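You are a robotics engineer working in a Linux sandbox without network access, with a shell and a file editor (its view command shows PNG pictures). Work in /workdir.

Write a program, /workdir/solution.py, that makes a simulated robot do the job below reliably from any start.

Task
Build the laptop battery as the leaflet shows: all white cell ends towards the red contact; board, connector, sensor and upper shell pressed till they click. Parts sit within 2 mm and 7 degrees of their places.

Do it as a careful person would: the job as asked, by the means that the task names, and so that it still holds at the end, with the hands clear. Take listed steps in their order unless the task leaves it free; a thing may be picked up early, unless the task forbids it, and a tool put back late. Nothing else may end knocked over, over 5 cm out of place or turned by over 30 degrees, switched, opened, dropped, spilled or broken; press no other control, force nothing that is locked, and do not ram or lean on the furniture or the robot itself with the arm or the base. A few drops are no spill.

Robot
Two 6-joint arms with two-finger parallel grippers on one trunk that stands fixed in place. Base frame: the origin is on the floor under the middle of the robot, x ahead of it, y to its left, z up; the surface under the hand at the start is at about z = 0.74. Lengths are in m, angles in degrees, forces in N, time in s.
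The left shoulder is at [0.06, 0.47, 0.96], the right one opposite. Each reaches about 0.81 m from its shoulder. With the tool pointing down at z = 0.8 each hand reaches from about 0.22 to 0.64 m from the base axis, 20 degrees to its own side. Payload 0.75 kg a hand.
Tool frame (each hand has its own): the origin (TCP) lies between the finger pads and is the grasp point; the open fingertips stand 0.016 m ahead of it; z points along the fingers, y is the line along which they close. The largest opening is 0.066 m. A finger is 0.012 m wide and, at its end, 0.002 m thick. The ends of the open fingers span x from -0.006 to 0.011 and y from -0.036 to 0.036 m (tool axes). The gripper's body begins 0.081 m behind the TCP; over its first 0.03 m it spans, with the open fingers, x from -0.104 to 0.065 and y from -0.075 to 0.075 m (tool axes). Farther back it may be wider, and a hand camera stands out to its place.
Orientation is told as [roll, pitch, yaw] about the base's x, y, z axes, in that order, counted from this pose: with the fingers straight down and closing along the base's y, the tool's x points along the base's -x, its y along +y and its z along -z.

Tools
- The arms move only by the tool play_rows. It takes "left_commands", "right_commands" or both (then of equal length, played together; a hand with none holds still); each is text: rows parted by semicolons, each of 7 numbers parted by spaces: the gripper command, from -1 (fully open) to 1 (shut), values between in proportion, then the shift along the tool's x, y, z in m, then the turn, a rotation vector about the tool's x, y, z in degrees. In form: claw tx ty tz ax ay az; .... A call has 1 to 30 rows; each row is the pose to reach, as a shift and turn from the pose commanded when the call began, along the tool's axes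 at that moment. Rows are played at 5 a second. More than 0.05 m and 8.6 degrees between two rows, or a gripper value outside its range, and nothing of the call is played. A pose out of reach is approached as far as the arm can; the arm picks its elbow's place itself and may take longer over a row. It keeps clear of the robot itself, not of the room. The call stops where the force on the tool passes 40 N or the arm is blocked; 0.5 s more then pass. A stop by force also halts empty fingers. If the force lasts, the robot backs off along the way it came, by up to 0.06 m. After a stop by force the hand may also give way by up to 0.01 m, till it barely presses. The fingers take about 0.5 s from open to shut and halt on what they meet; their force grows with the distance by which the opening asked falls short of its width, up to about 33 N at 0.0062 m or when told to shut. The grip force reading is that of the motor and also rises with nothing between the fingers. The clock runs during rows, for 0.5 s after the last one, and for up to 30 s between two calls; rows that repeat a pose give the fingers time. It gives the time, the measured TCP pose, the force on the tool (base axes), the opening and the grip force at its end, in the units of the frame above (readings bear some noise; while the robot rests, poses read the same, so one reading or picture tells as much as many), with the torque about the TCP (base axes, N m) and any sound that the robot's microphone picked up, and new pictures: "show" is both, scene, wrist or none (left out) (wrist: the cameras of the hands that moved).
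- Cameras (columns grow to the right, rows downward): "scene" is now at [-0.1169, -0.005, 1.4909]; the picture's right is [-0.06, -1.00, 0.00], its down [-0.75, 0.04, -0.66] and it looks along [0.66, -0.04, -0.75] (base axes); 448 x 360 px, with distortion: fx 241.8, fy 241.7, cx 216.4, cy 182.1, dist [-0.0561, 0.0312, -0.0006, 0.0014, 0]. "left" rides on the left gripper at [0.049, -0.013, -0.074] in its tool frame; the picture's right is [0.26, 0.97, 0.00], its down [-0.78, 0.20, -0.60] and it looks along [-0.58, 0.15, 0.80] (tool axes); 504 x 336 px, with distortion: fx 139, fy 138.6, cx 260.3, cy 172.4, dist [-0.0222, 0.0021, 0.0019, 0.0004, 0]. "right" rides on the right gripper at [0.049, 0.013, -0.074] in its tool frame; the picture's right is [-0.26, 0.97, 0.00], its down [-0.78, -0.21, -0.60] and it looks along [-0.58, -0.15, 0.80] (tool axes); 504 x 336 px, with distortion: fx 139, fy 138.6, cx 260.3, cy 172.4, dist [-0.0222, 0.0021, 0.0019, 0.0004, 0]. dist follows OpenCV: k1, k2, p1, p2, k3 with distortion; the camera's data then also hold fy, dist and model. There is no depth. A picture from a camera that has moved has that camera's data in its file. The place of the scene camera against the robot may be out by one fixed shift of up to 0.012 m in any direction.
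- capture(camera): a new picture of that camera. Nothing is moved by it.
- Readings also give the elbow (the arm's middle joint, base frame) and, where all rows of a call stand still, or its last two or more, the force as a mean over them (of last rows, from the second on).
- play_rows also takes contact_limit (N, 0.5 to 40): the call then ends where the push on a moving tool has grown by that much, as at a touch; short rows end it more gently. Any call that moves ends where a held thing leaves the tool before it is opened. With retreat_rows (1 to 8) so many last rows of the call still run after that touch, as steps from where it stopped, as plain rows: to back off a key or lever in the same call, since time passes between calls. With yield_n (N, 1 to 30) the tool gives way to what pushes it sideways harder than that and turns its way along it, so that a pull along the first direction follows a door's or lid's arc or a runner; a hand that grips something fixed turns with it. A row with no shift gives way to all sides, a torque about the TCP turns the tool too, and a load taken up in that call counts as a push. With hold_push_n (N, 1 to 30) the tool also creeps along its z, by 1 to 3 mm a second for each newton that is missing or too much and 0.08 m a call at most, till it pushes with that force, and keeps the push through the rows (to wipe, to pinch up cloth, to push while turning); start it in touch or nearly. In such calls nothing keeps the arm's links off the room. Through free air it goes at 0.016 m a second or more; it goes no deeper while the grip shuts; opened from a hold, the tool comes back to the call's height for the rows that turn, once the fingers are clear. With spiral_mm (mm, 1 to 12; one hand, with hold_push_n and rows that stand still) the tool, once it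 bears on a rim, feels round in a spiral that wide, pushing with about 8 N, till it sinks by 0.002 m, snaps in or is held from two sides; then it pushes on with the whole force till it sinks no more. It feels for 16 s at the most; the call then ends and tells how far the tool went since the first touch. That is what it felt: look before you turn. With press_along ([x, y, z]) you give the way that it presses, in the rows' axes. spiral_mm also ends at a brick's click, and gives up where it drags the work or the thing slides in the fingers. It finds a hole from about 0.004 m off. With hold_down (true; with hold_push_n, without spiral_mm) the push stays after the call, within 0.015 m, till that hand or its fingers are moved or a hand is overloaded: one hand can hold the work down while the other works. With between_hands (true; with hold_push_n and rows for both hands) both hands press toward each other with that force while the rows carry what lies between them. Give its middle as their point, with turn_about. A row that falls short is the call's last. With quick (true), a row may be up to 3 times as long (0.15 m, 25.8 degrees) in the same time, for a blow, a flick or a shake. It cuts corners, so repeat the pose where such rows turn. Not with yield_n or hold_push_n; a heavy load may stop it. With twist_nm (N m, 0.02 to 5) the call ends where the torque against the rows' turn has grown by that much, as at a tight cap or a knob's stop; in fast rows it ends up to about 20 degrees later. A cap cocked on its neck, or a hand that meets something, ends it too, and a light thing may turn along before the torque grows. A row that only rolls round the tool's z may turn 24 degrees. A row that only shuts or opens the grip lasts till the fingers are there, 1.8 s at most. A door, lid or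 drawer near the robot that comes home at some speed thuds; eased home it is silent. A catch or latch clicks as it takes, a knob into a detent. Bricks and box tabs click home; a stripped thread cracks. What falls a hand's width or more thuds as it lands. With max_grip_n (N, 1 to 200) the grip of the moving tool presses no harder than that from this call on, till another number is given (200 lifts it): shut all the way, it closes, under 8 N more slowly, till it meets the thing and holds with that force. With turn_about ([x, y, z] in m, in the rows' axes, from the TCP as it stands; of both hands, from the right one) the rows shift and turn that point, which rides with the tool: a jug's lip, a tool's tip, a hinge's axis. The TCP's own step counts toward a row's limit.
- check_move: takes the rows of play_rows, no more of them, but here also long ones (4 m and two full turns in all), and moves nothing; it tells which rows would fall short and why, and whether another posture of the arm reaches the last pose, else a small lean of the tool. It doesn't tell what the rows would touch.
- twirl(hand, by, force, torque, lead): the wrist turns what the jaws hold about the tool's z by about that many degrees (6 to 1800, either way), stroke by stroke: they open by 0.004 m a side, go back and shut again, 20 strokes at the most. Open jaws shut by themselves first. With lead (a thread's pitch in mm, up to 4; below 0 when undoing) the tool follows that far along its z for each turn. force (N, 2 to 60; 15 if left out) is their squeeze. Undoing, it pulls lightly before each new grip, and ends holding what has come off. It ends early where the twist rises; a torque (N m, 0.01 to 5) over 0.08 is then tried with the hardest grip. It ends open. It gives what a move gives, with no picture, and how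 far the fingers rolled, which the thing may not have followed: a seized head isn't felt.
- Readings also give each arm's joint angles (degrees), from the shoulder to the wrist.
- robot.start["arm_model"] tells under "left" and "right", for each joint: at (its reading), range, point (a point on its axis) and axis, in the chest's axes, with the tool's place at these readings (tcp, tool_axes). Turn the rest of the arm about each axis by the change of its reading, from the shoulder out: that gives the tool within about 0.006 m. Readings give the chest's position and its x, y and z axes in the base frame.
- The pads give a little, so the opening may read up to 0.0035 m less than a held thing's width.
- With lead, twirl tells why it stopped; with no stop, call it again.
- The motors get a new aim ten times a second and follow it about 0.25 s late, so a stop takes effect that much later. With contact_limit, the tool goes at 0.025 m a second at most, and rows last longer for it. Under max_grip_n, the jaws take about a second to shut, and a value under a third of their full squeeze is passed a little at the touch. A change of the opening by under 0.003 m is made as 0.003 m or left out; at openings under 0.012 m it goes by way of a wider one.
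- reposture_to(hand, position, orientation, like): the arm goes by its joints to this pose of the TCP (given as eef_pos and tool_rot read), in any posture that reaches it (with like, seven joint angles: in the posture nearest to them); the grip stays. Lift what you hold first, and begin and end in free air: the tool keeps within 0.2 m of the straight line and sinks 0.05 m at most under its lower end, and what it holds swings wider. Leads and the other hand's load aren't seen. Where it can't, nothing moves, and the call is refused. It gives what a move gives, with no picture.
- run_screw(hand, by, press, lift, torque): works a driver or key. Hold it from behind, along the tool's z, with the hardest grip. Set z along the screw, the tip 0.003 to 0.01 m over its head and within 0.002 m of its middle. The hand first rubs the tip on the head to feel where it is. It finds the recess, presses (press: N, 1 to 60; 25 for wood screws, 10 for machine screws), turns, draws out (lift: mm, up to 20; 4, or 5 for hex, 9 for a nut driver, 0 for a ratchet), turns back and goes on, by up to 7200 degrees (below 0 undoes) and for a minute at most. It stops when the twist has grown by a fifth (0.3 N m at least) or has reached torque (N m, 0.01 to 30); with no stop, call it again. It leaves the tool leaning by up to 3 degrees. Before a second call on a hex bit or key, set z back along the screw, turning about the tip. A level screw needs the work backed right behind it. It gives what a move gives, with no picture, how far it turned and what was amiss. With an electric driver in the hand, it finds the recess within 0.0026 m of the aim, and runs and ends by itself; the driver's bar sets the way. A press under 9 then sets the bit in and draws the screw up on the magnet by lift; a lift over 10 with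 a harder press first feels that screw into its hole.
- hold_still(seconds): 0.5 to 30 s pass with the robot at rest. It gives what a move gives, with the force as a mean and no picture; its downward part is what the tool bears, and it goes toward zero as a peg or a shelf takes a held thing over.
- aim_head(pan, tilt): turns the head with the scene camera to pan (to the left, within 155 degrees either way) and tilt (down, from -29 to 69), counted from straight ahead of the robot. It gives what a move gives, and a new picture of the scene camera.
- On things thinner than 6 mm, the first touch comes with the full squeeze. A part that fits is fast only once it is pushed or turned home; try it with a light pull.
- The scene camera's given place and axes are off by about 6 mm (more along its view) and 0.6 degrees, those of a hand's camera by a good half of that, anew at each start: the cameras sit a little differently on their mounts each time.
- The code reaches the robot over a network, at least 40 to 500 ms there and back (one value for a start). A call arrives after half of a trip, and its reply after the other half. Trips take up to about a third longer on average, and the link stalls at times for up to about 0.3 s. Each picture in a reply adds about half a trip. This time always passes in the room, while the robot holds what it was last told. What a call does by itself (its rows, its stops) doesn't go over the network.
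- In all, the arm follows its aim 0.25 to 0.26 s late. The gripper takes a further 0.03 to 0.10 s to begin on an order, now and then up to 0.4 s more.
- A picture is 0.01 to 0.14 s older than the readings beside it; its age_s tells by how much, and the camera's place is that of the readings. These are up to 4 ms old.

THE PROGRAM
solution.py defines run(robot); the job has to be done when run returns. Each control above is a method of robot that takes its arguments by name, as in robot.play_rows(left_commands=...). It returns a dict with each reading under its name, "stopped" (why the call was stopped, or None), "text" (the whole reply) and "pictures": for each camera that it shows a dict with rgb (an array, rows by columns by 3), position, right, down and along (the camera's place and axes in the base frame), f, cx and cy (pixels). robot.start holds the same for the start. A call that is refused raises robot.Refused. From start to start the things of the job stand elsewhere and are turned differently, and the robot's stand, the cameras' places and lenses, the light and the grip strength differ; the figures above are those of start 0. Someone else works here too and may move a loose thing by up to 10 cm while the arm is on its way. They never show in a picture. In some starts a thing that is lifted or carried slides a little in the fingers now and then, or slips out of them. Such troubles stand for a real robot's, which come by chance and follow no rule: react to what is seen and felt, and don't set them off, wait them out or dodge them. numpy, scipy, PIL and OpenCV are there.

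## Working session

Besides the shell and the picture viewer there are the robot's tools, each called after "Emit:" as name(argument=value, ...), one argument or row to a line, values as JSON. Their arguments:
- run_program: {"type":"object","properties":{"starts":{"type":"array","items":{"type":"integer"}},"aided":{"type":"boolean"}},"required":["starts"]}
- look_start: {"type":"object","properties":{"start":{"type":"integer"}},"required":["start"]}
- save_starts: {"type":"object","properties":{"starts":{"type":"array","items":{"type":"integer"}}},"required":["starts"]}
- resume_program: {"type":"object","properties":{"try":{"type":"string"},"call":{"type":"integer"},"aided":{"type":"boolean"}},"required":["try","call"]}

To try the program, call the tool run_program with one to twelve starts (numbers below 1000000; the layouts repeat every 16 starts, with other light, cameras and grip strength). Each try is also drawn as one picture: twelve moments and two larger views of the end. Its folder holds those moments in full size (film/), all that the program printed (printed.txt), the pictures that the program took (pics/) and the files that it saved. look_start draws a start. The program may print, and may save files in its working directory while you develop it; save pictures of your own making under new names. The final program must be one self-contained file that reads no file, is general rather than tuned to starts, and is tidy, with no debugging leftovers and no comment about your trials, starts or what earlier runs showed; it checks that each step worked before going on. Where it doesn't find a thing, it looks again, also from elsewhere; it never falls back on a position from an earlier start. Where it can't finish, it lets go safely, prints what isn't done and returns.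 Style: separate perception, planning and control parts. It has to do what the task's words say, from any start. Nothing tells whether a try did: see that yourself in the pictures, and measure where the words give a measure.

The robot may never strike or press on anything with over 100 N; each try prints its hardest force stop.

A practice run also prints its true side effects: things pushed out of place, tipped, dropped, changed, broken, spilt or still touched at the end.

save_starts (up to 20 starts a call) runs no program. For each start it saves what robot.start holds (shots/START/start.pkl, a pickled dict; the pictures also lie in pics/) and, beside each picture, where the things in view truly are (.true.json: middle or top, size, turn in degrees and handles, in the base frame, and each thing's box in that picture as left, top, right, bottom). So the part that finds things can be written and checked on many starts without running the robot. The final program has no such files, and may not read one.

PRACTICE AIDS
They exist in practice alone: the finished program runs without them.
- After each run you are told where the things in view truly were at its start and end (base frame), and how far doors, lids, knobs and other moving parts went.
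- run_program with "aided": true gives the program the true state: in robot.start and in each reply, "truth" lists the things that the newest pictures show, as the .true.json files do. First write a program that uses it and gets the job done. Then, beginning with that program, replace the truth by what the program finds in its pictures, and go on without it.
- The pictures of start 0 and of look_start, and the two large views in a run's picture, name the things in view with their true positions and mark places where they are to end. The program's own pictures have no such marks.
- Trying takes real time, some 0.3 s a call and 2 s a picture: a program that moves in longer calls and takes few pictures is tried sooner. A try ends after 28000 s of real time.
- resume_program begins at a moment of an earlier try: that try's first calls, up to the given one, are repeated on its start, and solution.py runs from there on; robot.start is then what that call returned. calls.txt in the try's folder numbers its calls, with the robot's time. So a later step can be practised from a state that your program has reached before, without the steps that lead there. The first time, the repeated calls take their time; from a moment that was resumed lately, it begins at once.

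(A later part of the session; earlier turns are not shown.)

```bash
cd /workdir; for r in 029_start197 028_start181 027_start165 025_start149 024_start133 023_start117 022_start117; do [ -f runs/$r/log.txt ] && { echo "== $r"; sed -n '/=== STEP 5/,/=== STEP 6/p' runs/$r/log.txt | grep -v "window\|creep\|pins\|press\|fit [0-9]* shell" | head -22 | cut -c1-150; }; done
```

```text
== 029_start197
[255 544] === STEP 5 connector cpu 87
[255 544] plan connector 6.0 (right,False) (left,True) (right,True) [315.0 -252.5 743.2]
[265 564]  fit 128 lying connector agr 0.44 len 286 [-1.3 1.3 4.2 -3.4 -14.1 9.5] share 0.86 [0.0 -11.5]
[265 564]    truth lying err [-1.3 -1.2 -0.5] tool [0.5 -1.7 0.4] start off 5.4 tilt 88 
[265 564]  fit 129 lying connector agr 0.34 len 262 [-4.1 -1.3 1.4 -0.0 -1.0 -5.5] share 0.75 [0.0 -11.5]
[265 564]    truth lying err [-4.1 -3.8 -3.6] tool [2.3 -5.4 3.2] start off 5.6 tilt 88 
[265 564]  fit 130 lying connector agr 0.24 len 302 [-1.1 2.4 -6.5 -0.5 -0.3 -10.7] share 0.70 [-7.1 0.0]
[265 564]    truth lying err [-1.1 -0.1 -2.3] tool [1.6 -0.7 1.9] start off 4.9 tilt 88 
[273 577]  fit 131 lying connector agr 0.42 len 167 [1.4 0.2 0.9 0.8 0.0 1.0] share 0.75 [0.0 -11.5]
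[273 577]    truth lying err [0.1 -1.0 0.3] tool [1.0 -0.4 -0.2] start off 1.8 tilt 88 
[273 577]  fit 132 lying connector agr 0.36 len 189 [1.3 1.1 1.7 0.2 -0.6 3.8] share 0.74 [0.0 -11.5]
[273 577]    truth lying err [0.0 -0.1 -3.3] tool [0.1 0.8 3.2] start off 5.3 tilt 88 
[273 577]  fit 133 lying connector agr 0.28 len 169 [-3.4 -10.8 -2.9 -0.3 -0.0 18.3] share -0.06 [0.0 -3.3]
[273 577]    truth lying err [-4.7 -12.0 1.4] tool [12.5 2.5 -2.1] start off 4.6 tilt 88 
[278 583]  fit 134 lying connector agr 0.39 len 402 [-0.2 -0.5 3.7 -0.5 -2.7 0.2] share 0.75 [0.0 -11.5]
[278 583]    truth lying err [-0.1 -0.6 0.3] tool [0.6 0.1 -0.3] start off 3.3 tilt 88 
[278 583]  fit 135 lying connector agr 0.37 len 397 [0.0 0.0 3.8 -0.1 -1.3 0.6] share 0.75 [0.0 -11.5]
[278 583]    truth lying err [0.1 -0.1 -1.2] tool [0.0 -0.1 1.2] start off 5.0 tilt 88 
[283 590] at the grasp right [-0.9 -0.3 -1.9]
[285 593] gap 32.5 of 34.0
[286 594] STOPPED stopped in row 3 (right hand): the held thing left the tool; the commanded pose is now the measured one
[286 594] TROUBLE the right arm was stopped
== 028_start181
== 027_start165
[295 557] === STEP 5 connector cpu 92
[295 557] plan connector 5.5 (right,False) (left,True) [310.0 -260.0 743.2]
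[305 575]  fit 135 lying connector agr 0.32 len 153 [2.6 -0.4 2.7 1.4 -0.0 15.6] share 0.51 [0.0 -7.5]
[305 575]    truth lying err [0.6 -2.4 -2.1] tool [1.7 -1.9 2.0] start off 5.6 tilt 88 
[305 575]  fit 136 lying connector agr 0.32 len 151 [2.6 1.5 0.8 0.6 0.0 14.9] share 0.53 [0.0 -7.8]
[305 575]    truth lying err [0.6 -0.5 -4.2] tool [0.7 -0.3 4.2] start off 5.7 tilt 88 
[313 588]  fit 137 lying connector agr 0.48 len 187 [-0.4 -0.2 2.0 -2.2 -11.5 1.2] share 0.90 [0.0 -7.8]
[313 588]    truth lying err [0.2 -0.7 -2.2] tool [-1.0 0.3 2.0] start off 4.2 tilt 88 
[313 588]  fit 138 lying connector agr 0.37 len 185 [-0.7 -0.4 0.3 -0.3 -0.2 -0.6] share 0.88 [0.0 -7.8]
[313 588]    truth lying err [-0.1 -0.9 -4.7] tool [-1.8 -0.0 4.5] start off 5.1 tilt 88 
[313 588] plan connector 5.4 (right,False) (left,True) [312.2 -258.7 745.8]
[320 599]  fit 139 lying connector agr 0.45 len 193 [0.1 0.2 2.0 -0.2 1.1 -0.6] share 0.85 [0.0 -7.8]
[320 599]    truth lying err [0.3 -0.5 -0.2] tool [-0.4 -0.5 0.2] start off 2.3 tilt 88 
[320 599]  fit 140 lying connector agr 0.43 len 187 [0.4 -0.3 1.8 -0.1 -0.6 -1.5] share 0.85 [0.0 -7.8]
[320 599]    truth lying err [0.6 -0.9 -3.2] tool [-0.6 -0.8 3.2] start off 5.0 tilt 88 
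[324 604]  fit 141 lying connector agr 0.45 len 422 [-0.1 0.5 2.9 -0.6 -2.0 0.2] share 0.93 [0.0 -7.8]
[324 604]    truth lying err [0.5 -0.4 -0.3] tool [-0.6 -0.4 0.2] start off 3.4 tilt 88 
[324 604]  fit 142 lying connector agr 0.42 len 415 [0.0 0.2 3.2 -0.6 -1.4 0.1] share 0.93 [0.0 -7.8]
[324 604]    truth lying err [0.6 -0.7 -1.8] tool [-1.0 -0.6 1.7] start off 5.1 tilt 88 
[329 610] at the grasp right [-0.6 0.9 -2.3]
[331 612] gap 22.8 of 24.0
[332 614]  fit 143 held connector agr 0.42 len 212 [0.5 -0.0 -1.4 -0.0 -2.6 1.7] share 0.86 [0.0 -7.8]
== 025_start149
[230 493] === STEP 5 connector cpu 88
[230 493] plan connector 5.8 (right,False) (left,True) [315.0 -267.5 743.1]
[232 504]  fit 134 lying connector agr 0.43 len 325 [-1.0 4.0 6.0 -1.9 -14.9 9.8] share 0.69 [0.0 -9.3]
[232 504]    truth lying err [-1.0 1.5 1.1] tool [-0.2 1.8 -0.9] start off 5.5 tilt 88 
[232 504]  fit 135 lying connector agr 0.27 len 329 [-1.2 4.7 1.4 1.1 0.2 9.7] share 0.44 [0.0 -9.7]
[232 504]    truth lying err [-1.2 2.2 -3.6] tool [0.0 2.3 3.8] start off 5.6 tilt 88 
[234 510]  fit 136 lying connector agr 0.38 len 166 [0.9 -0.9 -0.2 -2.9 -0.4 -1.2] share 0.90 [0.0 -9.3]
[234 510]    truth lying err [-0.1 0.5 0.8] tool [0.5 0.0 -0.9] start off 2.1 tilt 88 
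[234 510]  fit 137 lying connector agr 0.42 len 188 [1.2 -1.8 2.2 -0.3 -0.6 -3.1] share 0.89 [0.0 -9.3]
[234 510]    truth lying err [0.2 -0.4 -2.8] tool [-0.5 -0.5 2.7] start off 5.3 tilt 88 
[235 512]  fit 138 lying connector agr 0.43 len 398 [-0.3 0.4 2.0 -0.7 -2.1 -0.8] share 0.86 [0.0 -9.3]
[235 512]    truth lying err [-0.2 -0.0 -0.7] tool [-0.1 -0.2 0.7] start off 2.8 tilt 88 
[235 512]  fit 139 lying connector agr 0.43 len 392 [-0.4 0.1 3.2 -0.5 -1.3 -0.9] share 0.85 [0.0 -9.3]
[235 512]    truth lying err [-0.3 -0.3 -1.8] tool [-0.4 -0.2 1.8] start off 5.0 tilt 88 
[238 516] at the grasp right [0.3 -0.7 -0.7]
[239 518] gap 33.2 of 34.0
[240 520]  fit 140 held connector agr 0.46 len 248 [-0.1 -0.6 -1.2 -4.7 -1.2 0.1] share 0.76 [0.0 -9.3]
[240 520]    truth held err [-0.4 -0.6 -1.2] tool [-0.6 -0.3 1.2] start off 2.4 tilt 88 
[240 520] plan connector 4.7 (right,False) (left,True) [314.6 -264.6 771.8]
[241 523]  fit 141 held connector agr 0.34 len 248 [0.1 0.1 -0.6 -2.5 -0.6 0.0] share 0.84 [0.0 -9.3]
[241 523]    truth held err [-0.7 1.1 -1.9] tool [0.0 -0.1 2.3] start off 2.7 tilt 60 
[244 533]  fit 142 offered connector agr 0.33 len 572 [-0.7 1.5 -0.1 1.7 -0.4 2.9] share 0.48 [0.0 -18.6]
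== 024_start133
[234 595] === STEP 5 connector cpu 89
[234 595] plan connector 5.7 (right,False) (left,True) [320.0 -257.5 743.1]
[236 606]  fit 130 lying connector agr 0.42 len 271 [-0.3 -0.6 3.7 -3.2 -13.0 7.6] share 0.83 [0.0 -11.0]
[236 606]    truth lying err [-1.3 -1.1 -1.2] tool [0.8 -1.6 1.0] start off 5.1 tilt 88 
[236 606]  fit 131 lying connector agr 0.31 len 277 [-2.9 -2.9 1.1 -0.0 -0.9 -6.7] share 0.73 [0.0 -10.6]
[236 606]    truth lying err [-3.9 -3.4 -3.9] tool [2.4 -5.0 3.5] start off 5.1 tilt 88 
[237 611]  fit 132 lying connector agr 0.38 len 172 [1.0 1.4 0.8 -4.1 -0.3 -0.2] share 0.86 [0.0 -11.0]
[237 611]    truth lying err [-0.4 0.3 -0.4] tool [0.2 -0.5 0.3] start off 2.1 tilt 88 
[237 611]  fit 133 lying connector agr 0.51 len 197 [0.9 0.6 1.8 -0.1 -0.3 -2.1] share 0.84 [0.0 -11.0]
[237 611]    truth lying err [-0.4 -0.5 -3.2] tool [-0.6 -1.1 3.1] start off 5.3 tilt 88 
[238 614]  fit 134 lying connector agr 0.49 len 383 [-0.3 0.4 1.4 -0.6 -2.4 -0.4] share 0.83 [0.0 -11.0]
[238 614]    truth lying err [-0.7 -0.1 -1.8] tool [-0.3 -0.7 1.8] start off 3.3 tilt 88 
[238 614]  fit 135 lying connector agr 0.49 len 408 [-0.3 0.2 2.2 -0.3 -1.2 -0.5] share 0.83 [0.0 -11.0]
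[238 614]    truth lying err [-0.8 -0.3 -2.8] tool [-0.5 -0.7 2.8] start off 5.0 tilt 88 
[241 619] at the grasp right [-0.1 0.4 -0.9]
[243 622] gap 33.5 of 34.0
[244 624]  fit 136 held connector agr 0.42 len 259 [-0.2 -0.4 -1.2 -4.8 -1.1 -0.1] share 0.79 [0.0 -11.0]
[244 624]    truth held err [-1.0 -0.8 -1.8] tool [-1.0 -0.8 1.8] start off 3.0 tilt 87 
[244 624] plan connector 4.5 (right,False) (left,True) [319.0 -256.8 771.2]
[245 628]  fit 137 held connector agr 0.30 len 255 [0.1 0.2 -0.3 -3.0 3.0 -0.1] share 0.88 [0.0 -11.0]
[245 628]    truth held err [-0.3 -0.3 -1.5] tool [-1.0 0.2 1.2] start off 2.0 tilt 60 
[248 639]  fit 138 offered connector agr 0.34 len 587 [-0.2 1.5 0.1 -0.2 -0.3 3.0] share 0.46 [0.0 -20.5]
== 022_start117
[236 507] === STEP 5 connector cpu 85
[236 507] plan connector 5.8 (right,False) (left,True) [322.5 -255.0 743.1]
[238 518]  fit 98 lying connector agr 0.41 len 272 [0.4 -1.4 4.6 -2.5 -13.2 6.9] share 0.82 [0.0 -11.9]
[238 518]    truth lying err [-1.1 -1.4 -0.3] tool [0.2 -1.7 0.3] start off 5.1 tilt 87 
[240 524]  fit 99 lying connector agr 0.42 len 193 [1.0 0.2 0.4 -0.0 -0.4 0.9] share 0.68 [0.0 -11.9]
[240 524]    truth lying err [-0.1 -1.2 0.1] tool [1.2 -0.1 -0.1] start off 1.8 tilt 87 
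[241 526]  fit 100 lying connector agr 0.40 len 398 [-0.1 0.1 0.8 -0.5 -0.0 -0.1] share 0.55 [0.0 -11.9]
[241 526]    truth lying err [-0.2 -1.1 0.8] tool [1.1 -0.2 -0.8] start off 1.2 tilt 87 
[244 530] at the grasp right [-0.4 -0.3 -0.5]
[245 531] gap 33.0 of 34.0
[246 533]  fit 101 held connector agr 0.40 len 224 [-0.0 -0.1 0.2 1.2 0.4 -0.8] share 0.50 [0.0 -11.9]
[246 533]    truth held err [0.3 -0.6 0.1] tool [0.5 -0.5 0.0] start off 0.8 tilt 88 
[246 533] plan connector 5.3 (right,False) (left,True) [324.3 -255.6 773.1]
[247 537]  fit 102 held connector agr 0.26 len 218 [0.0 -0.0 0.5 0.5 2.0 -0.1] share 0.70 [0.0 -11.9]
[247 537]    truth held err [0.2 0.2 0.3] tool [-0.4 -0.0 -0.0] start off 0.7 tilt 46 
[249 542]  fit 103 offered connector agr 0.40 len 467 [0.8 0.6 0.1 -0.3 0.7 0.6] share 0.59 [0.0 -11.9]
[249 542]    truth offered err [-0.6 0.5 -1.3] tool [0.6 1.3 0.6] start off 0.8 tilt 46 
[250 544]  fit 104 offered connector agr 0.42 len 973 [-0.2 -0.0 -0.2 -0.2 0.1 0.7] share 0.54 [0.0 -11.9]
[250 544]    truth offered err [-0.4 0.6 -1.1] tool [0.4 1.2 0.4] start off 1.5 tilt 46 
[253 548] at the grasp left [-0.8 -0.3 -0.4]
[254 550] gap 5.4 of 6.0
[258 557]  fit 105 held connector agr 0.27 len 154 [-0.6 -0.0 -0.1 -0.7 0.8 0.4] share 0.60 [0.0 -11.9]
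```

```bash
cd /workdir && cmp solution.py dev/final_r33.py && echo same && wc -l solution.py && grep -n "def pick_costs" -A40 src/f_plan.py
```

```text
same
2891 solution.py
208:    def pick_costs(self, arm, part, but=None):
209-        """For each symmetry and grasp. A grasp like one that has been tried in vain costs more, and
210-        so does one with a finger higher than the other: a cell would roll out under it."""
211-        grasps = GRASPS[part.kind]
212-        tools = part.lying @ grasps.spun
213-        return (self.stand_cost(arm, tools, spread_for(grasps.widths), but or part) + grasps.costs
214-                + 2 * self.closeness(tools, self.tried, 20) + 50 * np.abs(tools[..., 2, 1]) ** 3)
215-
216-    def least_pick_cost(self, part, but=None):
217-        return min(self.pick_costs(arm, part, but).min() for arm in self.arms)
218-
219-    @staticmethod
220-    def stretch_cost(arm, tools, wanted):
221-        """A nearly stretched arm is too clumsy for putting a part in."""
222-        return ((wanted - arm.calibration.margin(tools)).clip(0, 20) / 4) ** 2
223-
224-    def place_costs(self, arm, part, place, tools, widths, spare=1.0):
225-        """For each end that may lead, each symmetry and each of the tool poses.
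226-        The short parts are gripped anew at their middle for pressing."""
227-        kind, costs = part.kind, []
228-        tools = np.where((widths < 2 * kind.half[0] + 1)[:, None, None], kind.alike[:, None] @ tools, np.eye(4))
229-        entries = [Entry(kind, self.bench.seat(place), end) for end in (1, -1)]
230-        openings = loosened(kind, widths) + 4 * spare * (kind is CELL)
231-        home = self.stand_cost(arm, entries[0].last @ tools, openings, part, spare)
232-        if kind in (CONNECTOR, SENSOR):
233-            central = tools - np.multiply.outer((tools @ TIP)[..., 1, 3], shift(Y) - np.eye(4))
234-            home += self.stretch_cost(arm, entries[0].seat @ central, 17)
235-        for entry in entries:
236-            costs.append(np.full(home.shape, np.inf))
237-            able = np.isfinite(home)
238-            leading = entry.pose(entry.deep, 1, 1.5) @ tools[able]
239-            standing = self.stand_cost(arm, leading, np.broadcast_to(widths, able.shape)[able], part, spare)
240-            costs[-1][able] = (0.6 * home[able] + 3 * self.closeness(leading, self.tried, 20)
241-                               + self.stretch_cost(arm, leading, 15) + 0.4 * standing)
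242-        return np.array(costs)
243-
244-    def entry(self, part, place):
245-        """The cost, the symmetry and the way for putting a part in as it is held; or None."""
246-        costs = self.place_costs(part.holder, part, place, inv(part.in_hand)[None], np.array([part.width]), 0.0)[..., 0]
247-        end, spin = np.unravel_index(costs.argmin(), costs.shape)
248-        if np.isfinite(costs.min()):
```

```bash
cd /workdir && grep -n "GRASPS" src/*.py | head; sed -n 1,110p src/f_plan.py; grep -n "level.score" -B25 -A12 src/*.py | cut -c1-170
```

```text
src/f_plan.py:135:GRASPS = {kind: Grasps(kind) for kind in KINDS}
src/f_plan.py:211:        grasps = GRASPS[part.kind]
src/f_plan.py:254:        grasps, plans, starts = GRASPS[part.kind], [(np.inf, None)], []
src/f_plan.py:283:        grasps, giver, taker = GRASPS[part.kind], grasp.arm, grasp.arm.other
src/f_plan.py:302:        grasps, options = GRASPS[part.kind], []
src/f_plan.py:357:        kind, chance, side = part.kind, np.random.default_rng(0), GRASPS[part.kind].side_for(giving.tool)
# ======================================================================================
# Planning: grasps, room for the hand, and ways through the air
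# ======================================================================================

FINGER_POINTS = np.array([(x, y, z) for z in (16, 13, 10, 6, 1, -6, -16, -32, -55)
                          for x in np.linspace(max(-2.1 - 0.37 * (16 - z), -25.6), 7.8 + 0.22 * (16 - z), 3)
                          for y in (0.1 + 0.102 * (16 - z), 1.5 + 0.44 * (16 - max(z, -38)))])
BODY = Shape().box((-104, 68), (-75, 75), (-125, -79), BLACK).box((-45, 45), (-45, 45), (-240, -111), BLACK)
BODY_CORNERS = np.array([(x, y, -79) for x in np.linspace(-104, 68, 8) for y in np.linspace(-75, 75, 7)]
                        + [(x, y, -125) for x in (-104, -18, 68) for y in (-75, 0, 75)]
                        + [(x, y, z) for x in (-45, 45) for y in (-45, 45) for z in (-170, -240)])
BODY_POINTS = np.array([*itertools.product((-34, -3, 28), np.linspace(-76, 76, 7), [-77]),
                        *itertools.product((-34, 28), (-76, -38, 38, 76), [-108]),
                        *itertools.product((42, 64), (-25, 0, 25), [-66]), (64, -25, -92), (64, 25, -92),
                        *itertools.product((-62, -85), (-24, 0, 24), [-82]),
                        *itertools.product([-118], (-24, 0, 24), (-98, -135)),
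                        *itertools.product((-42, 42), (-42, 0, 42), (-170, -240))])


def finger_cloud(openings):
    """The points of both fingers, for each opening."""
    one = FINGER_POINTS + np.multiply.outer(np.asarray(openings, float) / 2, Y)[..., None, :]
    return np.concatenate([one, one * [1, -1, 1]], -2)


def hand_cloud(opening):
    return np.r_[finger_cloud(opening), BODY_POINTS]


def clearance(points, solids):
    """The least distance of each set of points from (shape, pose) solids, up to 30 mm."""
    flat = points.reshape(-1, 3)
    least = np.full(len(flat), 30.0)
    for shape, T in solids:
        corners = apply(T, np.concatenate(shape.corners))
        near = np.flatnonzero(flat[:, 2] < corners[:, 2].max() + 30)
        near = near[((flat[near] > corners.min(0) - 30) & (flat[near] < corners.max(0) + 30)).all(1)]
        if len(near):
            least[near] = np.minimum(least[near], shape.clearance(apply(inv(T), flat[near])))
    return least.reshape(points.shape[:-1]).min(-1)


def pointing(tip, yaw=0.0, lean=0.0, towards=0.0):
    """The tool pose with the fingertips at a place, pointing down and, by lean, towards a heading."""
    return shift(tip) @ turn(Z, towards) @ turn(Y, -lean) @ turn(Z, yaw - towards) @ DOWN @ inv(TIP)


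def drawn_back(tool, way):
    return tool @ shift(0, 0, -way)


def spread_for(width):
    """The opening with which fingers come to a part of that width."""
    return np.minimum(np.where(width < 10, width + 12, width + 9.5), OPEN)


def loosened(kind, width):
    """The opening with which fingers leave a part."""
    return np.minimum(width + (4 if kind is CELL else 9), OPEN)


def hands_apart(tool, width, tools, widths, spare):
    """How much room a hand leaves each of some others on one part, while either is open."""
    room = np.full(len(tools), np.inf)
    for opening, openings in (width, spread_for(widths)), (spread_for(width), widths):
        theirs, mine = inv(tool) @ tools, inv(tools) @ tool
        bodies = np.minimum(BODY.clearance(apply(theirs, BODY_CORNERS)), BODY.clearance(apply(mine, BODY_CORNERS)))
        room = np.minimum(room, bodies.min(1) / 3 - 1.5 - spare)
        for points, gap in ((apply(theirs, finger_cloud(openings)), opening),
                            (apply(mine, finger_cloud(opening)), openings[:, None])):
            room = np.minimum(room, BODY.clearance(points).min(1) - 6)
            points[..., 1] = np.abs(points[..., 1]) - gap / 2
            room = np.minimum(room, FINGERS[1].clearance(points).min(1))
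    return room


class Grasp(collections.namedtuple("Grasp", "arm tool width in_air", defaults=[False])):
    """An arm's hold on a part: the tool's pose in the part's frame, the width in the fingers,
    and whether the part is taken from the other hand or from the table."""


class Grasps:
    """All ways to hold a kind of part, with a cost for being off the middle or aslant."""

    def __init__(self, kind):
        half, found = kind.half, []
        for close, entry, side in itertools.product(range(3), range(3), (-1, 1)):
            if close == entry or half[close] > 29:
                continue
            if kind in (CELL, LID) and (close, entry) != (0, 2) or kind is CELL and side < 0:
                continue
            along = 3 - close - entry
            last = half[along] - (8.5 if kind is CELL else 5)
            offsets = np.linspace(-last, last, 2 * int(last / 12) + 3)
            if kind is BOARD and close == 0:
                offsets = CHIPS if entry == 2 else ()
            across, normal = np.eye(3)[close], side * np.eye(3)[entry]
            for lean, offset, flip in itertools.product(range(-40, 41, 10), offsets, (-1, 1)):
                corner = 5 * abs(np.sin(np.radians(lean)))
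                depth = min({CELL: 12.0, LID: 9.0}.get(kind, 7.0), 2 * half[entry] - corner)
                ahead = apply(turn(across, lean), -normal)
                tip = normal * (half[entry] - depth) + offset * np.eye(3)[along]
                axes = np.c_[np.cross(flip * across, ahead), flip * across, ahead]
                cost = (lean / (35 if half[entry] > 4 else 25)) ** 2 + 2 * (offset / (half[along] + 15)) ** 2
                found.append((pose(axes, tip) @ inv(TIP), 2 * half[close], cost))
        self.tools, self.widths, self.costs = map(np.array, zip(*found))
        self.spun = kind.alike[:, None] @ self.tools
        edges = [turn(X, angle) for angle in (90, 180, 270)]
        self.sides = kind.alike if kind is CELL else [UPRIGHT, FACE_UP, FACE_DOWN, *edges]

src/d_find.py-303-        tag = trace_tag()  #dev
src/d_find.py-304-        trace_fit("%s %s" % (tag, part.kind.name), fit, "share %.2f" % share, evidence - evidence.max())  #dev
src/d_find.py-305-        spin = twins[order[0]]
src/d_find.py-306-        found = Sighting(part.kind, T, share, fit.agreement, spin, inv(spin) @ twins[order], evidence[order])
src/d_find.py-307-        trace_case(self, part, views, spread, bodies, tag, T, found.seen)  #dev
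src/d_find.py-308-        return found
src/d_find.py-309-
src/d_find.py-310-    def locate(self, part, views, spread):
src/d_find.py-311-        """Fit a part that lies free to pictures of it, and tell whether it is there. Most likely it lies flat.
src/d_find.py-312-        It may have fallen over, and a long one may have been pushed along its length."""
src/d_find.py-313-        kind, outside, rough = part.kind, not self.in_shell(part), spread[0] > 5
src/d_find.py-314-        if kind is MINUS and outside:
src/d_find.py-315-            views = [without_rests(view) for view in views]
src/d_find.py-316-        if kind is LID or kind in CONTACTS and outside:
src/d_find.py-317-            spread = np.minimum(spread, (20, 20, 2.5, 1, 1 if outside else 4, 20))
src/d_find.py-318-
src/d_find.py-319-        def fitted(start, spread):
src/d_find.py-320-            return self.follow(part, views, spread, lambda x, twin: [
src/d_find.py-321-                (kind.shape, about(shift(start[:3, 3]), x) @ start @ twin)])
src/d_find.py-322-
src/d_find.py-323-        start, flat = part.at_rest(), self.flat_pose(part)
src/d_find.py-324-        found = fitted(start, spread)
src/d_find.py-325-        if flat is not None:
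src/d_find.py-326-            start, spread = flat, np.minimum(spread, (20, 20, 1.2, 1, 1, 20))
src/d_find.py-327-            level = fitted(start, spread)
src/d_find.py:328:            found = level if level.score > found.score - 0.2 else found
src/d_find.py-329-        if found.score < 1.7 and kind.half[1] > 30 and rough and (kind is LID or outside):
src/d_find.py-330-            step, count = min(0.4 * kind.half[1], 25), 3 if kind is LID else 2
src/d_find.py-331-            pushed = max((fitted(start @ shift(0, k * step, 0), spread) for k in range(-count, count + 1) if k),
src/d_find.py-332-                         key=lambda sighting: sighting.score)
src/d_find.py-333-            found = pushed if pushed.score > found.score + 0.2 and pushed.agreement > found.agreement else found
src/d_find.py-334-        for start in part.toppled() if outside and (part.shaky or rough) else ():
src/d_find.py-335-            fallen = fitted(start, (6, 6, 3, 1, 1, 10))
src/d_find.py-336-            if fallen.share > 0.3 and fallen.agreement > found.agreement and fallen.score > found.score + 0.1:
src/d_find.py-337-                found = fallen
src/d_find.py-338-        seen = found.seen and (part.confirmed or found.score > min(1.5 * part.kind.plain, 0.6))
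src/d_find.py-339-        seen = seen or outside and part.tries < 2 and found.glaring
src/d_find.py-340-        if kind is LID and wrong_way_up(views[-1], found.pose, self.around(views[-1], part)):
```

```bash
cd /workdir && ls; ls -d */0[23]*_start* 2>/dev/null | tail -70 | tr '\n' ' '
```

```text
__pycache__
bak
dev
pics
runs
shots
solution.py
src
start0
v
runs/028_start175 runs/028_start176 runs/028_start177 runs/028_start181 runs/028_start182 runs/028_start183 runs/028_start185 runs/028_start195 runs/028_start202 runs/028_start210 runs/028_start219 runs/029_start184 runs/029_start186 runs/029_start188 runs/029_start189 runs/029_start191 runs/029_start192 runs/029_start193 runs/029_start196 runs/029_start197 runs/029_start211 runs/029_start226 runs/029_start235 runs/030_start248 runs/030_start249 runs/030_start250 runs/030_start251 runs/030_start252 runs/030_start253 runs/030_start254 runs/030_start255 runs/030_start256 runs/030_start257 runs/030_start258 runs/030_start259 runs/031_start184 runs/031_start186 runs/031_start188 runs/031_start189 runs/031_start191 runs/031_start192 runs/031_start193 runs/031_start196 runs/031_start197 runs/031_start211 runs/031_start226 runs/031_start235 runs/032_start186 runs/032_start188 runs/032_start189 runs/032_start192 runs/032_start193 runs/032_start196 runs/032_start197 runs/032_start211 runs/032_start226 runs/032_start258 runs/033_start236 runs/033_start237 runs/033_start238 runs/033_start239 runs/033_start240 runs/033_start241 runs/033_start242 runs/033_start243 runs/033_start244 runs/033_start245 runs/033_start246 runs/033_start247 runs/034_start245 
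```

```bash
cd /workdir && ls -t /tmp/*.py | head -5; sed -n 340,362p src/d_find.py; grep -n "def flat_pose" -A16 src/d_find.py; grep -n "^class Part" -A62 src/*.py | cut -d- -f3- | cut -c1-150; cat $(ls -t /tmp/*.py | head -1)
```

```text
/tmp/crop.py
/tmp/x.py
/tmp/x0.py
/tmp/final.py
/tmp/m.py
        if kind is LID and wrong_way_up(views[-1], found.pose, self.around(views[-1], part)):
            return False
        if seen:
            part.lying, part.twins, part.evidence, part.shaky = found.pose, found.twins, found.evidence, False
            part.lying = part.lying if self.in_shell(part) else part.at_rest()
            part.confirmed |= found.score > 1
        return seen

    def locate_held(self, part, view, spread):
        """Fit the way in which a part sits in the fingers; the spread is told at their tips."""
        def bodies(x, twin):
            return [(part.kind.shape, view.tool @ about(TIP, x) @ part.in_hand @ twin)]

        found = self.follow(part, [view], spread, bodies)
        part.in_hand, part.twins, part.evidence = inv(view.tool) @ found.pose, found.twins, found.evidence

    def locate_offered(self, part, views, spread):
        """Where the taking arm, by its own calibration, sees a part that the other hand holds;
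        the spread is told along the taker's axes. A thin part seen edge-on fits in several places side by side."""
        start, axes = part.lying, views[-1].tool[:3, :3]

        def fitted(aside):
            def bodies(x, twin):
152:    def flat_pose(self, part):
153-        """How a part lies if it lies flat on the table or a rest; None where the ground is uneven."""
154-        T, cloud, clutter = part.levelled(), part.kind.cloud, self.clutter
155-        if self.in_shell(part) or clearance(apply(T, cloud), self.fixture) < 0:
156-            return None
157-        on_table = clutter.at(clutter.ground, apply(T, cloud)).max() < TABLE_Z + 2.5
158-        on_rest = clutter.at(clutter.ground, apply(T, 0.4 * cloud)).min() > TABLE_Z + 5
159-        T[2, 3] = TABLE_Z + REST_HEIGHT * on_rest + part.kind.height(T)
160-        return T if on_table or on_rest else None
161-
162-    def solids(self, but=None):
163-        """What stands in the way of a hand; the shell is told in full for a part that lies in it."""
164-        fine = but and not but.holder and self.in_shell(but)
165-        shell = self.fixture if fine else [(SHELL_SOLID, self.shell)]
166-        return shell + [(TRUNK, UPRIGHT)] + [(part.kind.solid, part.lying) for part in self.parts
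167-                                             if part is not but and not part.holder]
168-
src/d_find.py:5:class Part:
    """One part: loose, held by an arm, or seated in the lower shell."""

    def __init__(self, kind, T):
        self.kind, self.lying = kind, T
        self.holder = self.in_hand = self.width = None
        self.place, self.confirmed, self.shaky = None, False, False
        self.tries = self.regrasps = self.presses = 0
        self.doubt()

    def doubt(self):
        """Leave it open which way round it is."""
        self.twins = np.array(turned(UPRIGHT)) if self.upturned else self.kind.twins
        self.evidence = np.zeros(len(self.twins))

    @property
    def upturned(self):
        return self.kind is LID and self.pose[2, 2] < 0

    @property
    def undecided(self):
        return len(self.twins) > 1 and np.ptp(self.evidence) < 6

    @property
    def pose(self):
        return self.holder.tool @ self.in_hand if self.holder else self.lying

    @property
    def grip(self):
        """How far along it from its middle it is held."""
        return (inv(self.in_hand) @ TIP)[1, 3]

    def levelled(self):
        """Its pose if it lies flat."""
        T = self.lying
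        if self.kind is CELL:
            turned = swing(T[:3, 1], unit(T[:3, 1] * (1, 1, 0)))
        else:
            up = T[:3, np.abs(T[2, :3]).argmax()]
            turned = swing(up * np.sign(up[2]), Z)
        return about(shift(T[:3, 3]), to_vector(turned)) @ T

    def at_rest(self):
        """Its pose, no deeper in the table than a hand may be out; contacts and the upper shell never lie askew."""
        kind, T = self.kind, self.levelled() if self.kind in (*CONTACTS, LID) else self.lying
        low = T[2, 3] - (kind.half[0] if kind is CELL else kind.half[np.abs(T[2, :3]).argmax()])
        return shift(max(TABLE_Z - 1.3 - low, 0) * Z) @ T

    def toppled(self):
        """How it would lie after falling to either side, if it stands on a narrow side; or how
        it would stand after tipping up on one, if it lies on its face."""
        T, half = self.at_rest(), self.kind.half
        if self.kind in (CELL, LID):
            return []
        if abs(T[2, 0]) > 0.5:
            rise = half[2] - self.kind.height(T)
            return [about(shift(T[:3, 3]), np.r_[rise * Z, to_vector(swing(T[:3, 2], Z))[3:]]) @ T]
        height, across = self.kind.height(T), unit(T[:3, 0] * (1, 1, 0))
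        foot = shift(T[:3, 3] - height * Z)
        return [about(foot @ shift(k * half[0] * across), np.r_[0, 0, 0, 90 * k * np.cross(Z, across)]) @ T
                for k in (-1, 1)]

    def reframe(self, spin):
import sys,glob,os,cv2,numpy as np
run=sys.argv[1]; ids=list(map(int,sys.argv[2].split(','))); cols=int(sys.argv[3]); r=int(sys.argv[4]); ims=[]
for n in ids:
    f=glob.glob('/workdir/runs/%s/pics/%03d_*.png'%(run,n))[0]; im=cv2.imread(f)[::-1,::-1]
    b,g,rr=[im[...,i].astype(int) for i in range(3)]; m=(b-rr>35)&(b-g>15); m[:100]=0; m[260:]=0; m[:,:170]=0; m[:,330:]=0
    ys,xs=np.nonzero(m); cy,cx=(int(np.median(ys)),int(np.median(xs))) if len(ys) else (180,240)
    c=im[max(cy-r,0):cy+r,max(cx-r,0):cx+r]; W=1400//cols
    c=((cv2.resize(c,(W,W),interpolation=cv2.INTER_CUBIC)/255.)**.7*255).astype(np.uint8)
    cv2.putText(c,os.path.basename(f)[:-4],(3,13),0,.45,(0,255,255),1); ims.append(c)
while len(ims)%cols: ims.append(ims[0]*0)
cv2.imwrite('/workdir/v/a.png',np.vstack([np.hstack(ims[i:i+cols]) for i in range(0,len(ims),cols)]))
```

```bash
cd /workdir && for r in 027_start165 028_start181 029_start197 031_start197 032_start197; do echo "== $r"; grep -n -i "connector" runs/$r/printed.txt | head -12 | cut -c1-200; done
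```

```text
== 027_start165
== 028_start181
13:Not done: minus contact, bridge contact, bridge contact, plus contact, control board, connector, heat sensor, battery cell, battery cell, battery cell, battery cell, battery cell, battery cell, upp
== 029_start197
== 031_start197
1:Not done: minus contact, bridge contact, bridge contact, plus contact, control board, connector, heat sensor, battery cell, battery cell, battery cell, battery cell, battery cell, battery cell.
== 032_start197
1:Not done: minus contact, bridge contact, bridge contact, plus contact, control board, connector, heat sensor, battery cell, battery cell, battery cell, battery cell, battery cell, battery cell.
```

```bash
cd /workdir && cat /tmp/x.py | head -60; grep -n "connector" runs/027_start165/*.txt runs/029_start197/*.txt 2>/dev/null | grep -v "calls.txt" | head -5 | cut -c1-220; ls runs/029_start197 runs/027_start165 | head -40 | tr '\n' ' '; sed -n 250,300p src/f_plan.py
```

```text
"""Builds the laptop battery: contacts, board, connector, sensor, six cells, upper shell.

Perception  finds the lower shell and the parts in the pictures, and fits their shapes to the edges.
Kinematics  learns, from pictures of the lower shell, where each hand truly is.
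Planning    chooses grasps, hand-overs and ways through the air.
Control     moves the soft arms, handles the parts and leads them into their slots.
The job     takes the steps in their order, checks each one, and recovers from trouble.
"""

import collections
import contextlib
import copy
import functools
import itertools
import re

import cv2
import numpy as np
from scipy import sparse
from scipy.sparse.linalg import splu
from scipy.spatial import ConvexHull
from scipy.spatial.transform import Rotation

# ======================================================================================
# Geometry. Lengths are in mm, angles in degrees, poses are 4 x 4 matrices.
# ======================================================================================

X, Y, Z = np.eye(3)
TABLE_Z = 740.0


def unit(v):
    return np.asarray(v, float) / np.linalg.norm(v)


def pose(R=np.eye(3), t=(0, 0, 0)):
    T = np.eye(4)
    T[:3, :3], T[:3, 3] = R, t
    return T


def shift(*t):
    return pose(t=t[0] if len(t) == 1 else t)


def turn(axis, angle=1.0):
    return pose(cv2.Rodrigues(np.radians(np.asarray(axis, float) * angle))[0])


def inv(T):
    return np.linalg.inv(T)


def apply(T, points):
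    """Points moved by a pose, or by each of a stack of poses."""
    offset = T[:3, 3] if T.ndim == 2 else T[..., None, :3, 3]
    return np.asarray(points, float) @ np.swapaxes(T[..., :3, :3], -1, -2) + offset


def from_vector(v):
runs/027_start165/log.txt:19:[33 95] found connector (1.29,310,-260,743) (-0.14,435,-545,743) (-0.38,502,478,743) (-0.45,520,455,743) (-1,490,280,747)
runs/027_start165/log.txt:362:[295 557] === STEP 5 connector cpu 92
runs/027_start165/log.txt:363:[295 557] plan connector 5.5 (right,False) (left,True) [310.0 -260.0 743.2]
runs/027_start165/log.txt:373:[305 575]  fit 135 lying connector agr 0.32 len 153 [2.6 -0.4 2.7 1.4 -0.0 15.6] share 0.51 [0.0 -7.5]
runs/027_start165/log.txt:377:[305 575]  fit 136 lying connector agr 0.32 len 151 [2.6 1.5 0.8 0.6 0.0 14.9] share 0.53 [0.0 -7.8]
runs/027_start165: calls.pkl calls.txt cases.pkl film film.png fit log.txt pics printed.txt solution.py st  runs/029_start197: calls.pkl calls.txt cases.pkl film film.png fit log.txt pics printed.txt solution.py st 
    def holds(self, part, place):
        """The least cost of bringing a part to its place, and the series of grasps for that: it may change
        hands twice, of which the first time by way of the table. If it is held, that grasp is the first."""
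        grasps, plans, starts = GRASPS[part.kind], [(np.inf, None)], []
        ends = {arm: self.place_costs(arm, part, place, grasps.tools, grasps.widths).min((0, 1)) + 2 * grasps.costs
                for arm in self.arms}
        if part.holder:
            held, direct = Grasp(part.holder, inv(part.in_hand), part.width), self.entry(part, place)
            starts.append((0.0, held, UPRIGHT, lambda: grasps.passing(held.tool, held.width)))
            plans += [(direct[0] + 2 * grasps.cost_like(held.tool), [held])] if direct else []
        for arm in () if part.holder else self.arms:
            costs = self.pick_costs(arm, part)
            spins, costs = part.kind.alike[costs.argmin(0)], costs.min(0)
            for k in {*self.cheapest(costs), *self.cheapest(costs + ends[arm])[:1]}:
                grasp = Grasp(arm, spins[k] @ grasps.tools[k], grasps.widths[k])
                starts.append((costs[k], grasp, spins[k], functools.partial(grasps.passing_from, k)))
                plans.append((costs[k] + ends[arm][k], [grasp]))
        best, fee = min(plans, key=lambda plan: plan[0]), self.REGRASP + 0.5 * part.regrasps
        starts.sort(key=lambda start: start[0])
        for cost, *start in starts:
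            best = self.by_hand_over(part, ends, best, fee, cost + fee + self.unwieldiness(part), *start)
        for cost, grasp, *_ in starts[:4]:
            best = self.by_stopover(part, ends, best, fee, cost + fee + grasps.cost_like(grasp.tool), grasp)
        return best

    @staticmethod
    def unwieldiness(part):
        """What it costs on top to pass a part from hand to hand."""
        return 5 * (part.kind is LID)

    def by_hand_over(self, part, ends, best, fee, start, grasp, spin, passing):
        """The best plan so far, or a better one in which the other hand takes over from that grasp."""
        grasps, giver, taker = GRASPS[part.kind], grasp.arm, grasp.arm.other
        if start + min(ends[taker].min(), fee + ends[giver].min()) >= best[0]:
            return best
        onward, tools = passing()
        options = [(start + (onward + ends[taker])[k], k, None) for k in self.cheapest(onward + ends[taker])[:3]]
        for last in self.cheapest(ends[giver]) if part.kind not in (CELL, LID) else ():
            rest = start + fee + ends[giver][last]
            if rest < best[0]:
                via = onward + grasps.costs + grasps.passing_from(last)[0]
                options += [(rest + via[k], k, last) for k in self.cheapest(via)[:2]]
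        for cost, k, last in sorted(options, key=lambda option: option[0]):
            series = [grasp, Grasp(taker, spin @ tools[k], grasps.widths[k], True)]
            series += [] if last is None else [Grasp(giver, spin @ grasps.tools[last], grasps.widths[last], True)]
            if cost < best[0] and all(self.meeting(part, *pair) is not None for pair in zip(series, series[1:])):
                return cost, series
        return best

    def by_stopover(self, part, ends, best, fee, start, grasp):
```

```bash
cd /workdir && for r in 027_start165 029_start197 028_start181; do echo "== $r"; awk '/STEP 5 connector/{p=1} /STEP 6/{p=0} p' runs/$r/log.txt | grep -E "plan |lying connector|held connector|slip|lost|Trouble|trouble" | head -24 | cut -c1-170; done; ls runs/ | grep -E "start(5|21|37|53|69|85|101|117|133|149|165|181|197|213|229)$" | tr '\n' ' '; grep -n "def pick" -A48 src/h_handle.py | head -90
```

```text
== 027_start165
[295 557] plan connector 5.5 (right,False) (left,True) [310.0 -260.0 743.2]
[305 575]  fit 135 lying connector agr 0.32 len 153 [2.6 -0.4 2.7 1.4 -0.0 15.6] share 0.51 [0.0 -7.5]
[305 575]  fit 136 lying connector agr 0.32 len 151 [2.6 1.5 0.8 0.6 0.0 14.9] share 0.53 [0.0 -7.8]
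[313 588]  fit 137 lying connector agr 0.48 len 187 [-0.4 -0.2 2.0 -2.2 -11.5 1.2] share 0.90 [0.0 -7.8]
[313 588]  fit 138 lying connector agr 0.37 len 185 [-0.7 -0.4 0.3 -0.3 -0.2 -0.6] share 0.88 [0.0 -7.8]
[313 588] plan connector 5.4 (right,False) (left,True) [312.2 -258.7 745.8]
[320 599]  fit 139 lying connector agr 0.45 len 193 [0.1 0.2 2.0 -0.2 1.1 -0.6] share 0.85 [0.0 -7.8]
[320 599]  fit 140 lying connector agr 0.43 len 187 [0.4 -0.3 1.8 -0.1 -0.6 -1.5] share 0.85 [0.0 -7.8]
[324 604]  fit 141 lying connector agr 0.45 len 422 [-0.1 0.5 2.9 -0.6 -2.0 0.2] share 0.93 [0.0 -7.8]
[324 604]  fit 142 lying connector agr 0.42 len 415 [0.0 0.2 3.2 -0.6 -1.4 0.1] share 0.93 [0.0 -7.8]
[332 614]  fit 143 held connector agr 0.42 len 212 [0.5 -0.0 -1.4 -0.0 -2.6 1.7] share 0.86 [0.0 -7.8]
[332 614] plan connector 4.6 (right,False) (left,True) [311.6 -259.9 770.2]
[333 618]  fit 144 held connector agr 0.31 len 223 [0.2 0.2 -0.9 0.1 0.0 0.7] share 0.81 [0.0 -7.8]
[345 642]  fit 147 held connector agr 0.30 len 157 [1.1 0.2 0.0 0.5 0.4 0.5] share 0.43 [0.0 -31.8]
[345 642] plan connector 2.6 (left,False) [387.5 13.5 853.7]
[346 645]  fit 149 held connector agr 0.24 len 157 [-0.2 -0.1 0.4 0.4 0.0 -0.1] share 0.03 [0.0 -43.8]
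[347 648]  fit 151 held connector agr 0.13 len 156 [-0.0 -0.1 0.1 0.4 -0.0 -0.2] share 0.02 [0.0]
[353 656]  fit 153 held connector agr 0.24 len 156 [-0.0 0.0 0.1 -0.8 0.3 0.1] share 0.07 [0.0]
[361 668]  fit 156 held connector agr 0.19 len 157 [0.1 -0.1 0.2 0.4 -0.0 -0.1] share 0.01 [0.0]
[369 678]  fit 158 held connector agr 0.19 len 156 [0.1 -0.0 0.0 0.2 0.1 0.2] share 0.15 [0.0]
[378 691]  fit 160 held connector agr 0.17 len 128 [-0.1 -0.0 -0.1 -0.2 0.5 0.1] share -0.10 [0.0]
[404 721]  fit 162 lying connector agr 0.35 len 113 [-0.3 0.2 1.8 -0.4 -0.5 0.4] share 0.34 [0.0 -10.8]
[407 732]  fit 164 lying connector agr 0.17 len 112 [0.2 -0.5 -0.2 -0.1 0.0 -0.4] share 0.23 [0.0 -8.9]
[426 753]  fit 166 lying connector agr 0.18 len 101 [-0.0 -0.0 0.2 -1.2 -0.2 -0.9] share 0.26 [0.0 -8.6]
== 029_start197
[255 544] plan connector 6.0 (right,False) (left,True) (right,True) [315.0 -252.5 743.2]
[265 564]  fit 128 lying connector agr 0.44 len 286 [-1.3 1.3 4.2 -3.4 -14.1 9.5] share 0.86 [0.0 -11.5]
[265 564]  fit 129 lying connector agr 0.34 len 262 [-4.1 -1.3 1.4 -0.0 -1.0 -5.5] share 0.75 [0.0 -11.5]
[265 564]  fit 130 lying connector agr 0.24 len 302 [-1.1 2.4 -6.5 -0.5 -0.3 -10.7] share 0.70 [-7.1 0.0]
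[273 577]  fit 131 lying connector agr 0.42 len 167 [1.4 0.2 0.9 0.8 0.0 1.0] share 0.75 [0.0 -11.5]
[273 577]  fit 132 lying connector agr 0.36 len 189 [1.3 1.1 1.7 0.2 -0.6 3.8] share 0.74 [0.0 -11.5]
[273 577]  fit 133 lying connector agr 0.28 len 169 [-3.4 -10.8 -2.9 -0.3 -0.0 18.3] share -0.06 [0.0 -3.3]
[278 583]  fit 134 lying connector agr 0.39 len 402 [-0.2 -0.5 3.7 -0.5 -2.7 0.2] share 0.75 [0.0 -11.5]
[278 583]  fit 135 lying connector agr 0.37 len 397 [0.0 0.0 3.8 -0.1 -1.3 0.6] share 0.75 [0.0 -11.5]
[306 632] plan connector 6.1 (right,False) (left,True) [320.0 -250.0 744.3]
[315 650]  fit 136 lying connector agr 0.45 len 330 [-0.6 0.7 5.4 -1.6 0.8 -0.3] share 0.83 [0.0 -12.9]
[315 650]  fit 137 lying connector agr 0.45 len 327 [-0.6 0.3 6.3 -1.6 0.4 -0.0] share 0.83 [0.0 -12.9]
[315 650]  fit 138 lying connector agr 0.23 len 329 [0.8 2.8 -3.4 -0.9 -0.5 1.4] share 0.78 [-6.9 0.0]
[322 661]  fit 139 lying connector agr 0.55 len 170 [0.5 1.6 0.1 -1.0 0.2 -0.4] share 0.92 [0.0 -12.9]
[322 661]  fit 140 lying connector agr 0.35 len 165 [0.2 1.3 3.0 -0.7 0.2 -0.4] share 0.92 [0.0 -12.9]
[322 661]  fit 141 lying connector agr 0.29 len 147 [1.7 10.9 -3.7 -0.3 -0.0 -1.2] share 0.34 [0.0 -7.1]
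[326 666]  fit 142 lying connector agr 0.54 len 374 [0.1 -0.2 0.4 0.2 -0.1 0.0] share 0.90 [0.0 -12.9]
[326 666]  fit 143 lying connector agr 0.46 len 368 [-0.0 -0.4 5.4 -0.7 0.3 -0.0] share 0.90 [0.0 -12.9]
[330 673]  fit 144 held connector agr 0.43 len 227 [-0.2 -0.1 -1.1 -1.1 -4.3 -0.0] share 0.85 [0.0 -12.9]
[330 673] plan connector 5.3 (right,False) (left,True) [320.4 -250.2 772.7]
[331 677]  fit 145 held connector agr 0.33 len 215 [-0.3 -0.1 0.2 -0.3 -4.0 0.6] share 0.87 [0.0 -12.9]
[346 707]  fit 148 held connector agr 0.32 len 148 [1.0 0.1 0.0 -0.2 0.7 0.3] share 0.47 [0.0 -44.9]
[346 707] plan connector 3.0 (left,False) [381.0 43.2 866.4]
[347 711]  fit 150 held connector agr 0.23 len 148 [-0.6 -0.2 0.4 0.9 0.3 0.2] share -0.05 [0.0 -57.1]
== 028_start181
012_start21 014_start37 017_start69 019_start85 022_start117 024_start133 025_start149 027_start165 028_start181 029_start197 031_start197 032_start197 191:    def pick(self, part, grasp):
192-        if part.tries > 4:
193-            self.bench.lose(part)
194-            raise Trouble("the %s cannot be picked up" % part.kind.name)
195-        part.tries += 1
196-        self.planner.tried.append(part.lying @ grasp.tool)
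197-        self.rig.make_way(grasp.arm)
198-        if self.come_to(part, grasp):
199-            self.close_on(part, grasp)
200-        self.planner.tried.pop()
201-        if part.holder:
202-            self.lift(part)
203-
204-    def lift(self, part):
205-        if self.bench.in_shell(part) and part.pose[2, 3] < TABLE_Z + 30 and not self.draw_out(part, 10):
206-            self.let_go(part)
207-            raise Trouble("the %s is stuck in the lower shell" % part.kind.name)
208-        self.watch(part, part.holder.move(shift(0, 0, 24) @ part.holder.tool, 8, show=True))
209-
210-    def draw_out(self, part, rise):
211-        """Lift a part straight off the light lower shell. If that is seen to come along, lower it and
212-        lift in another way. False if the part does not come free."""
213-        arm, shell = part.holder, self.bench.shell
214-        arm.relax()
215-        start, middle = arm.tool, pose(shell[:3, :3], part.pose[:3, 3])
216-        if rise < 1.5 or part.kind in (CELL, LID):
217-            return True
218-        for pitch, yaw in (0, 0), (0, 2), (0, -2), (6, 0), (-6, 0):
219-            lifted = about(middle, [0, 0, rise, pitch, 0, yaw]) @ start
220-            if not self.bench.shell_lifted(arm.bear(lifted, 0.2 * shell[:3, 0], 4, show=True)):
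221-                return True
222-            note("CAME ALONG", pitch, yaw)  #dev
223-            arm.move(start, 2, free=False)
224-        return False
225-
226-    def hand_over(self, part, giving, taking):
227-        giver, taker, planned = giving.arm, taking.arm, part.in_hand
228-        self.rig.park(taker)
229-        self.watch(part, self.rig.travel(giver, self.planner.meeting(part, giving, taking) @ giving.tool, show=True))
230-        if np.greater(distance(planned, part.in_hand), (3, 8)).any():
231-            return
232-        part.lying, taker.opening = part.pose, max(spread_for(taking.width), 30)
233-        self.rig.travel(taker, drawn_back(part.lying @ taking.tool, 70))
234-        views = []
235-        for way, spread in (38, [2.5, 3, 1, 1.5, 1.5, 1.5]), (13, [1.5, 1.5, 0.6, 1.2, 1.2, 1.2]):
236-            views.append(taker.move(drawn_back(part.lying @ taking.tool, way), 15, show=True))
237-            self.bench.locate_offered(part, views, spread)
238-            if distance(planned, part.in_hand)[1] > 45:
239-                return taker.move(drawn_back(taker.tool, 60))
```

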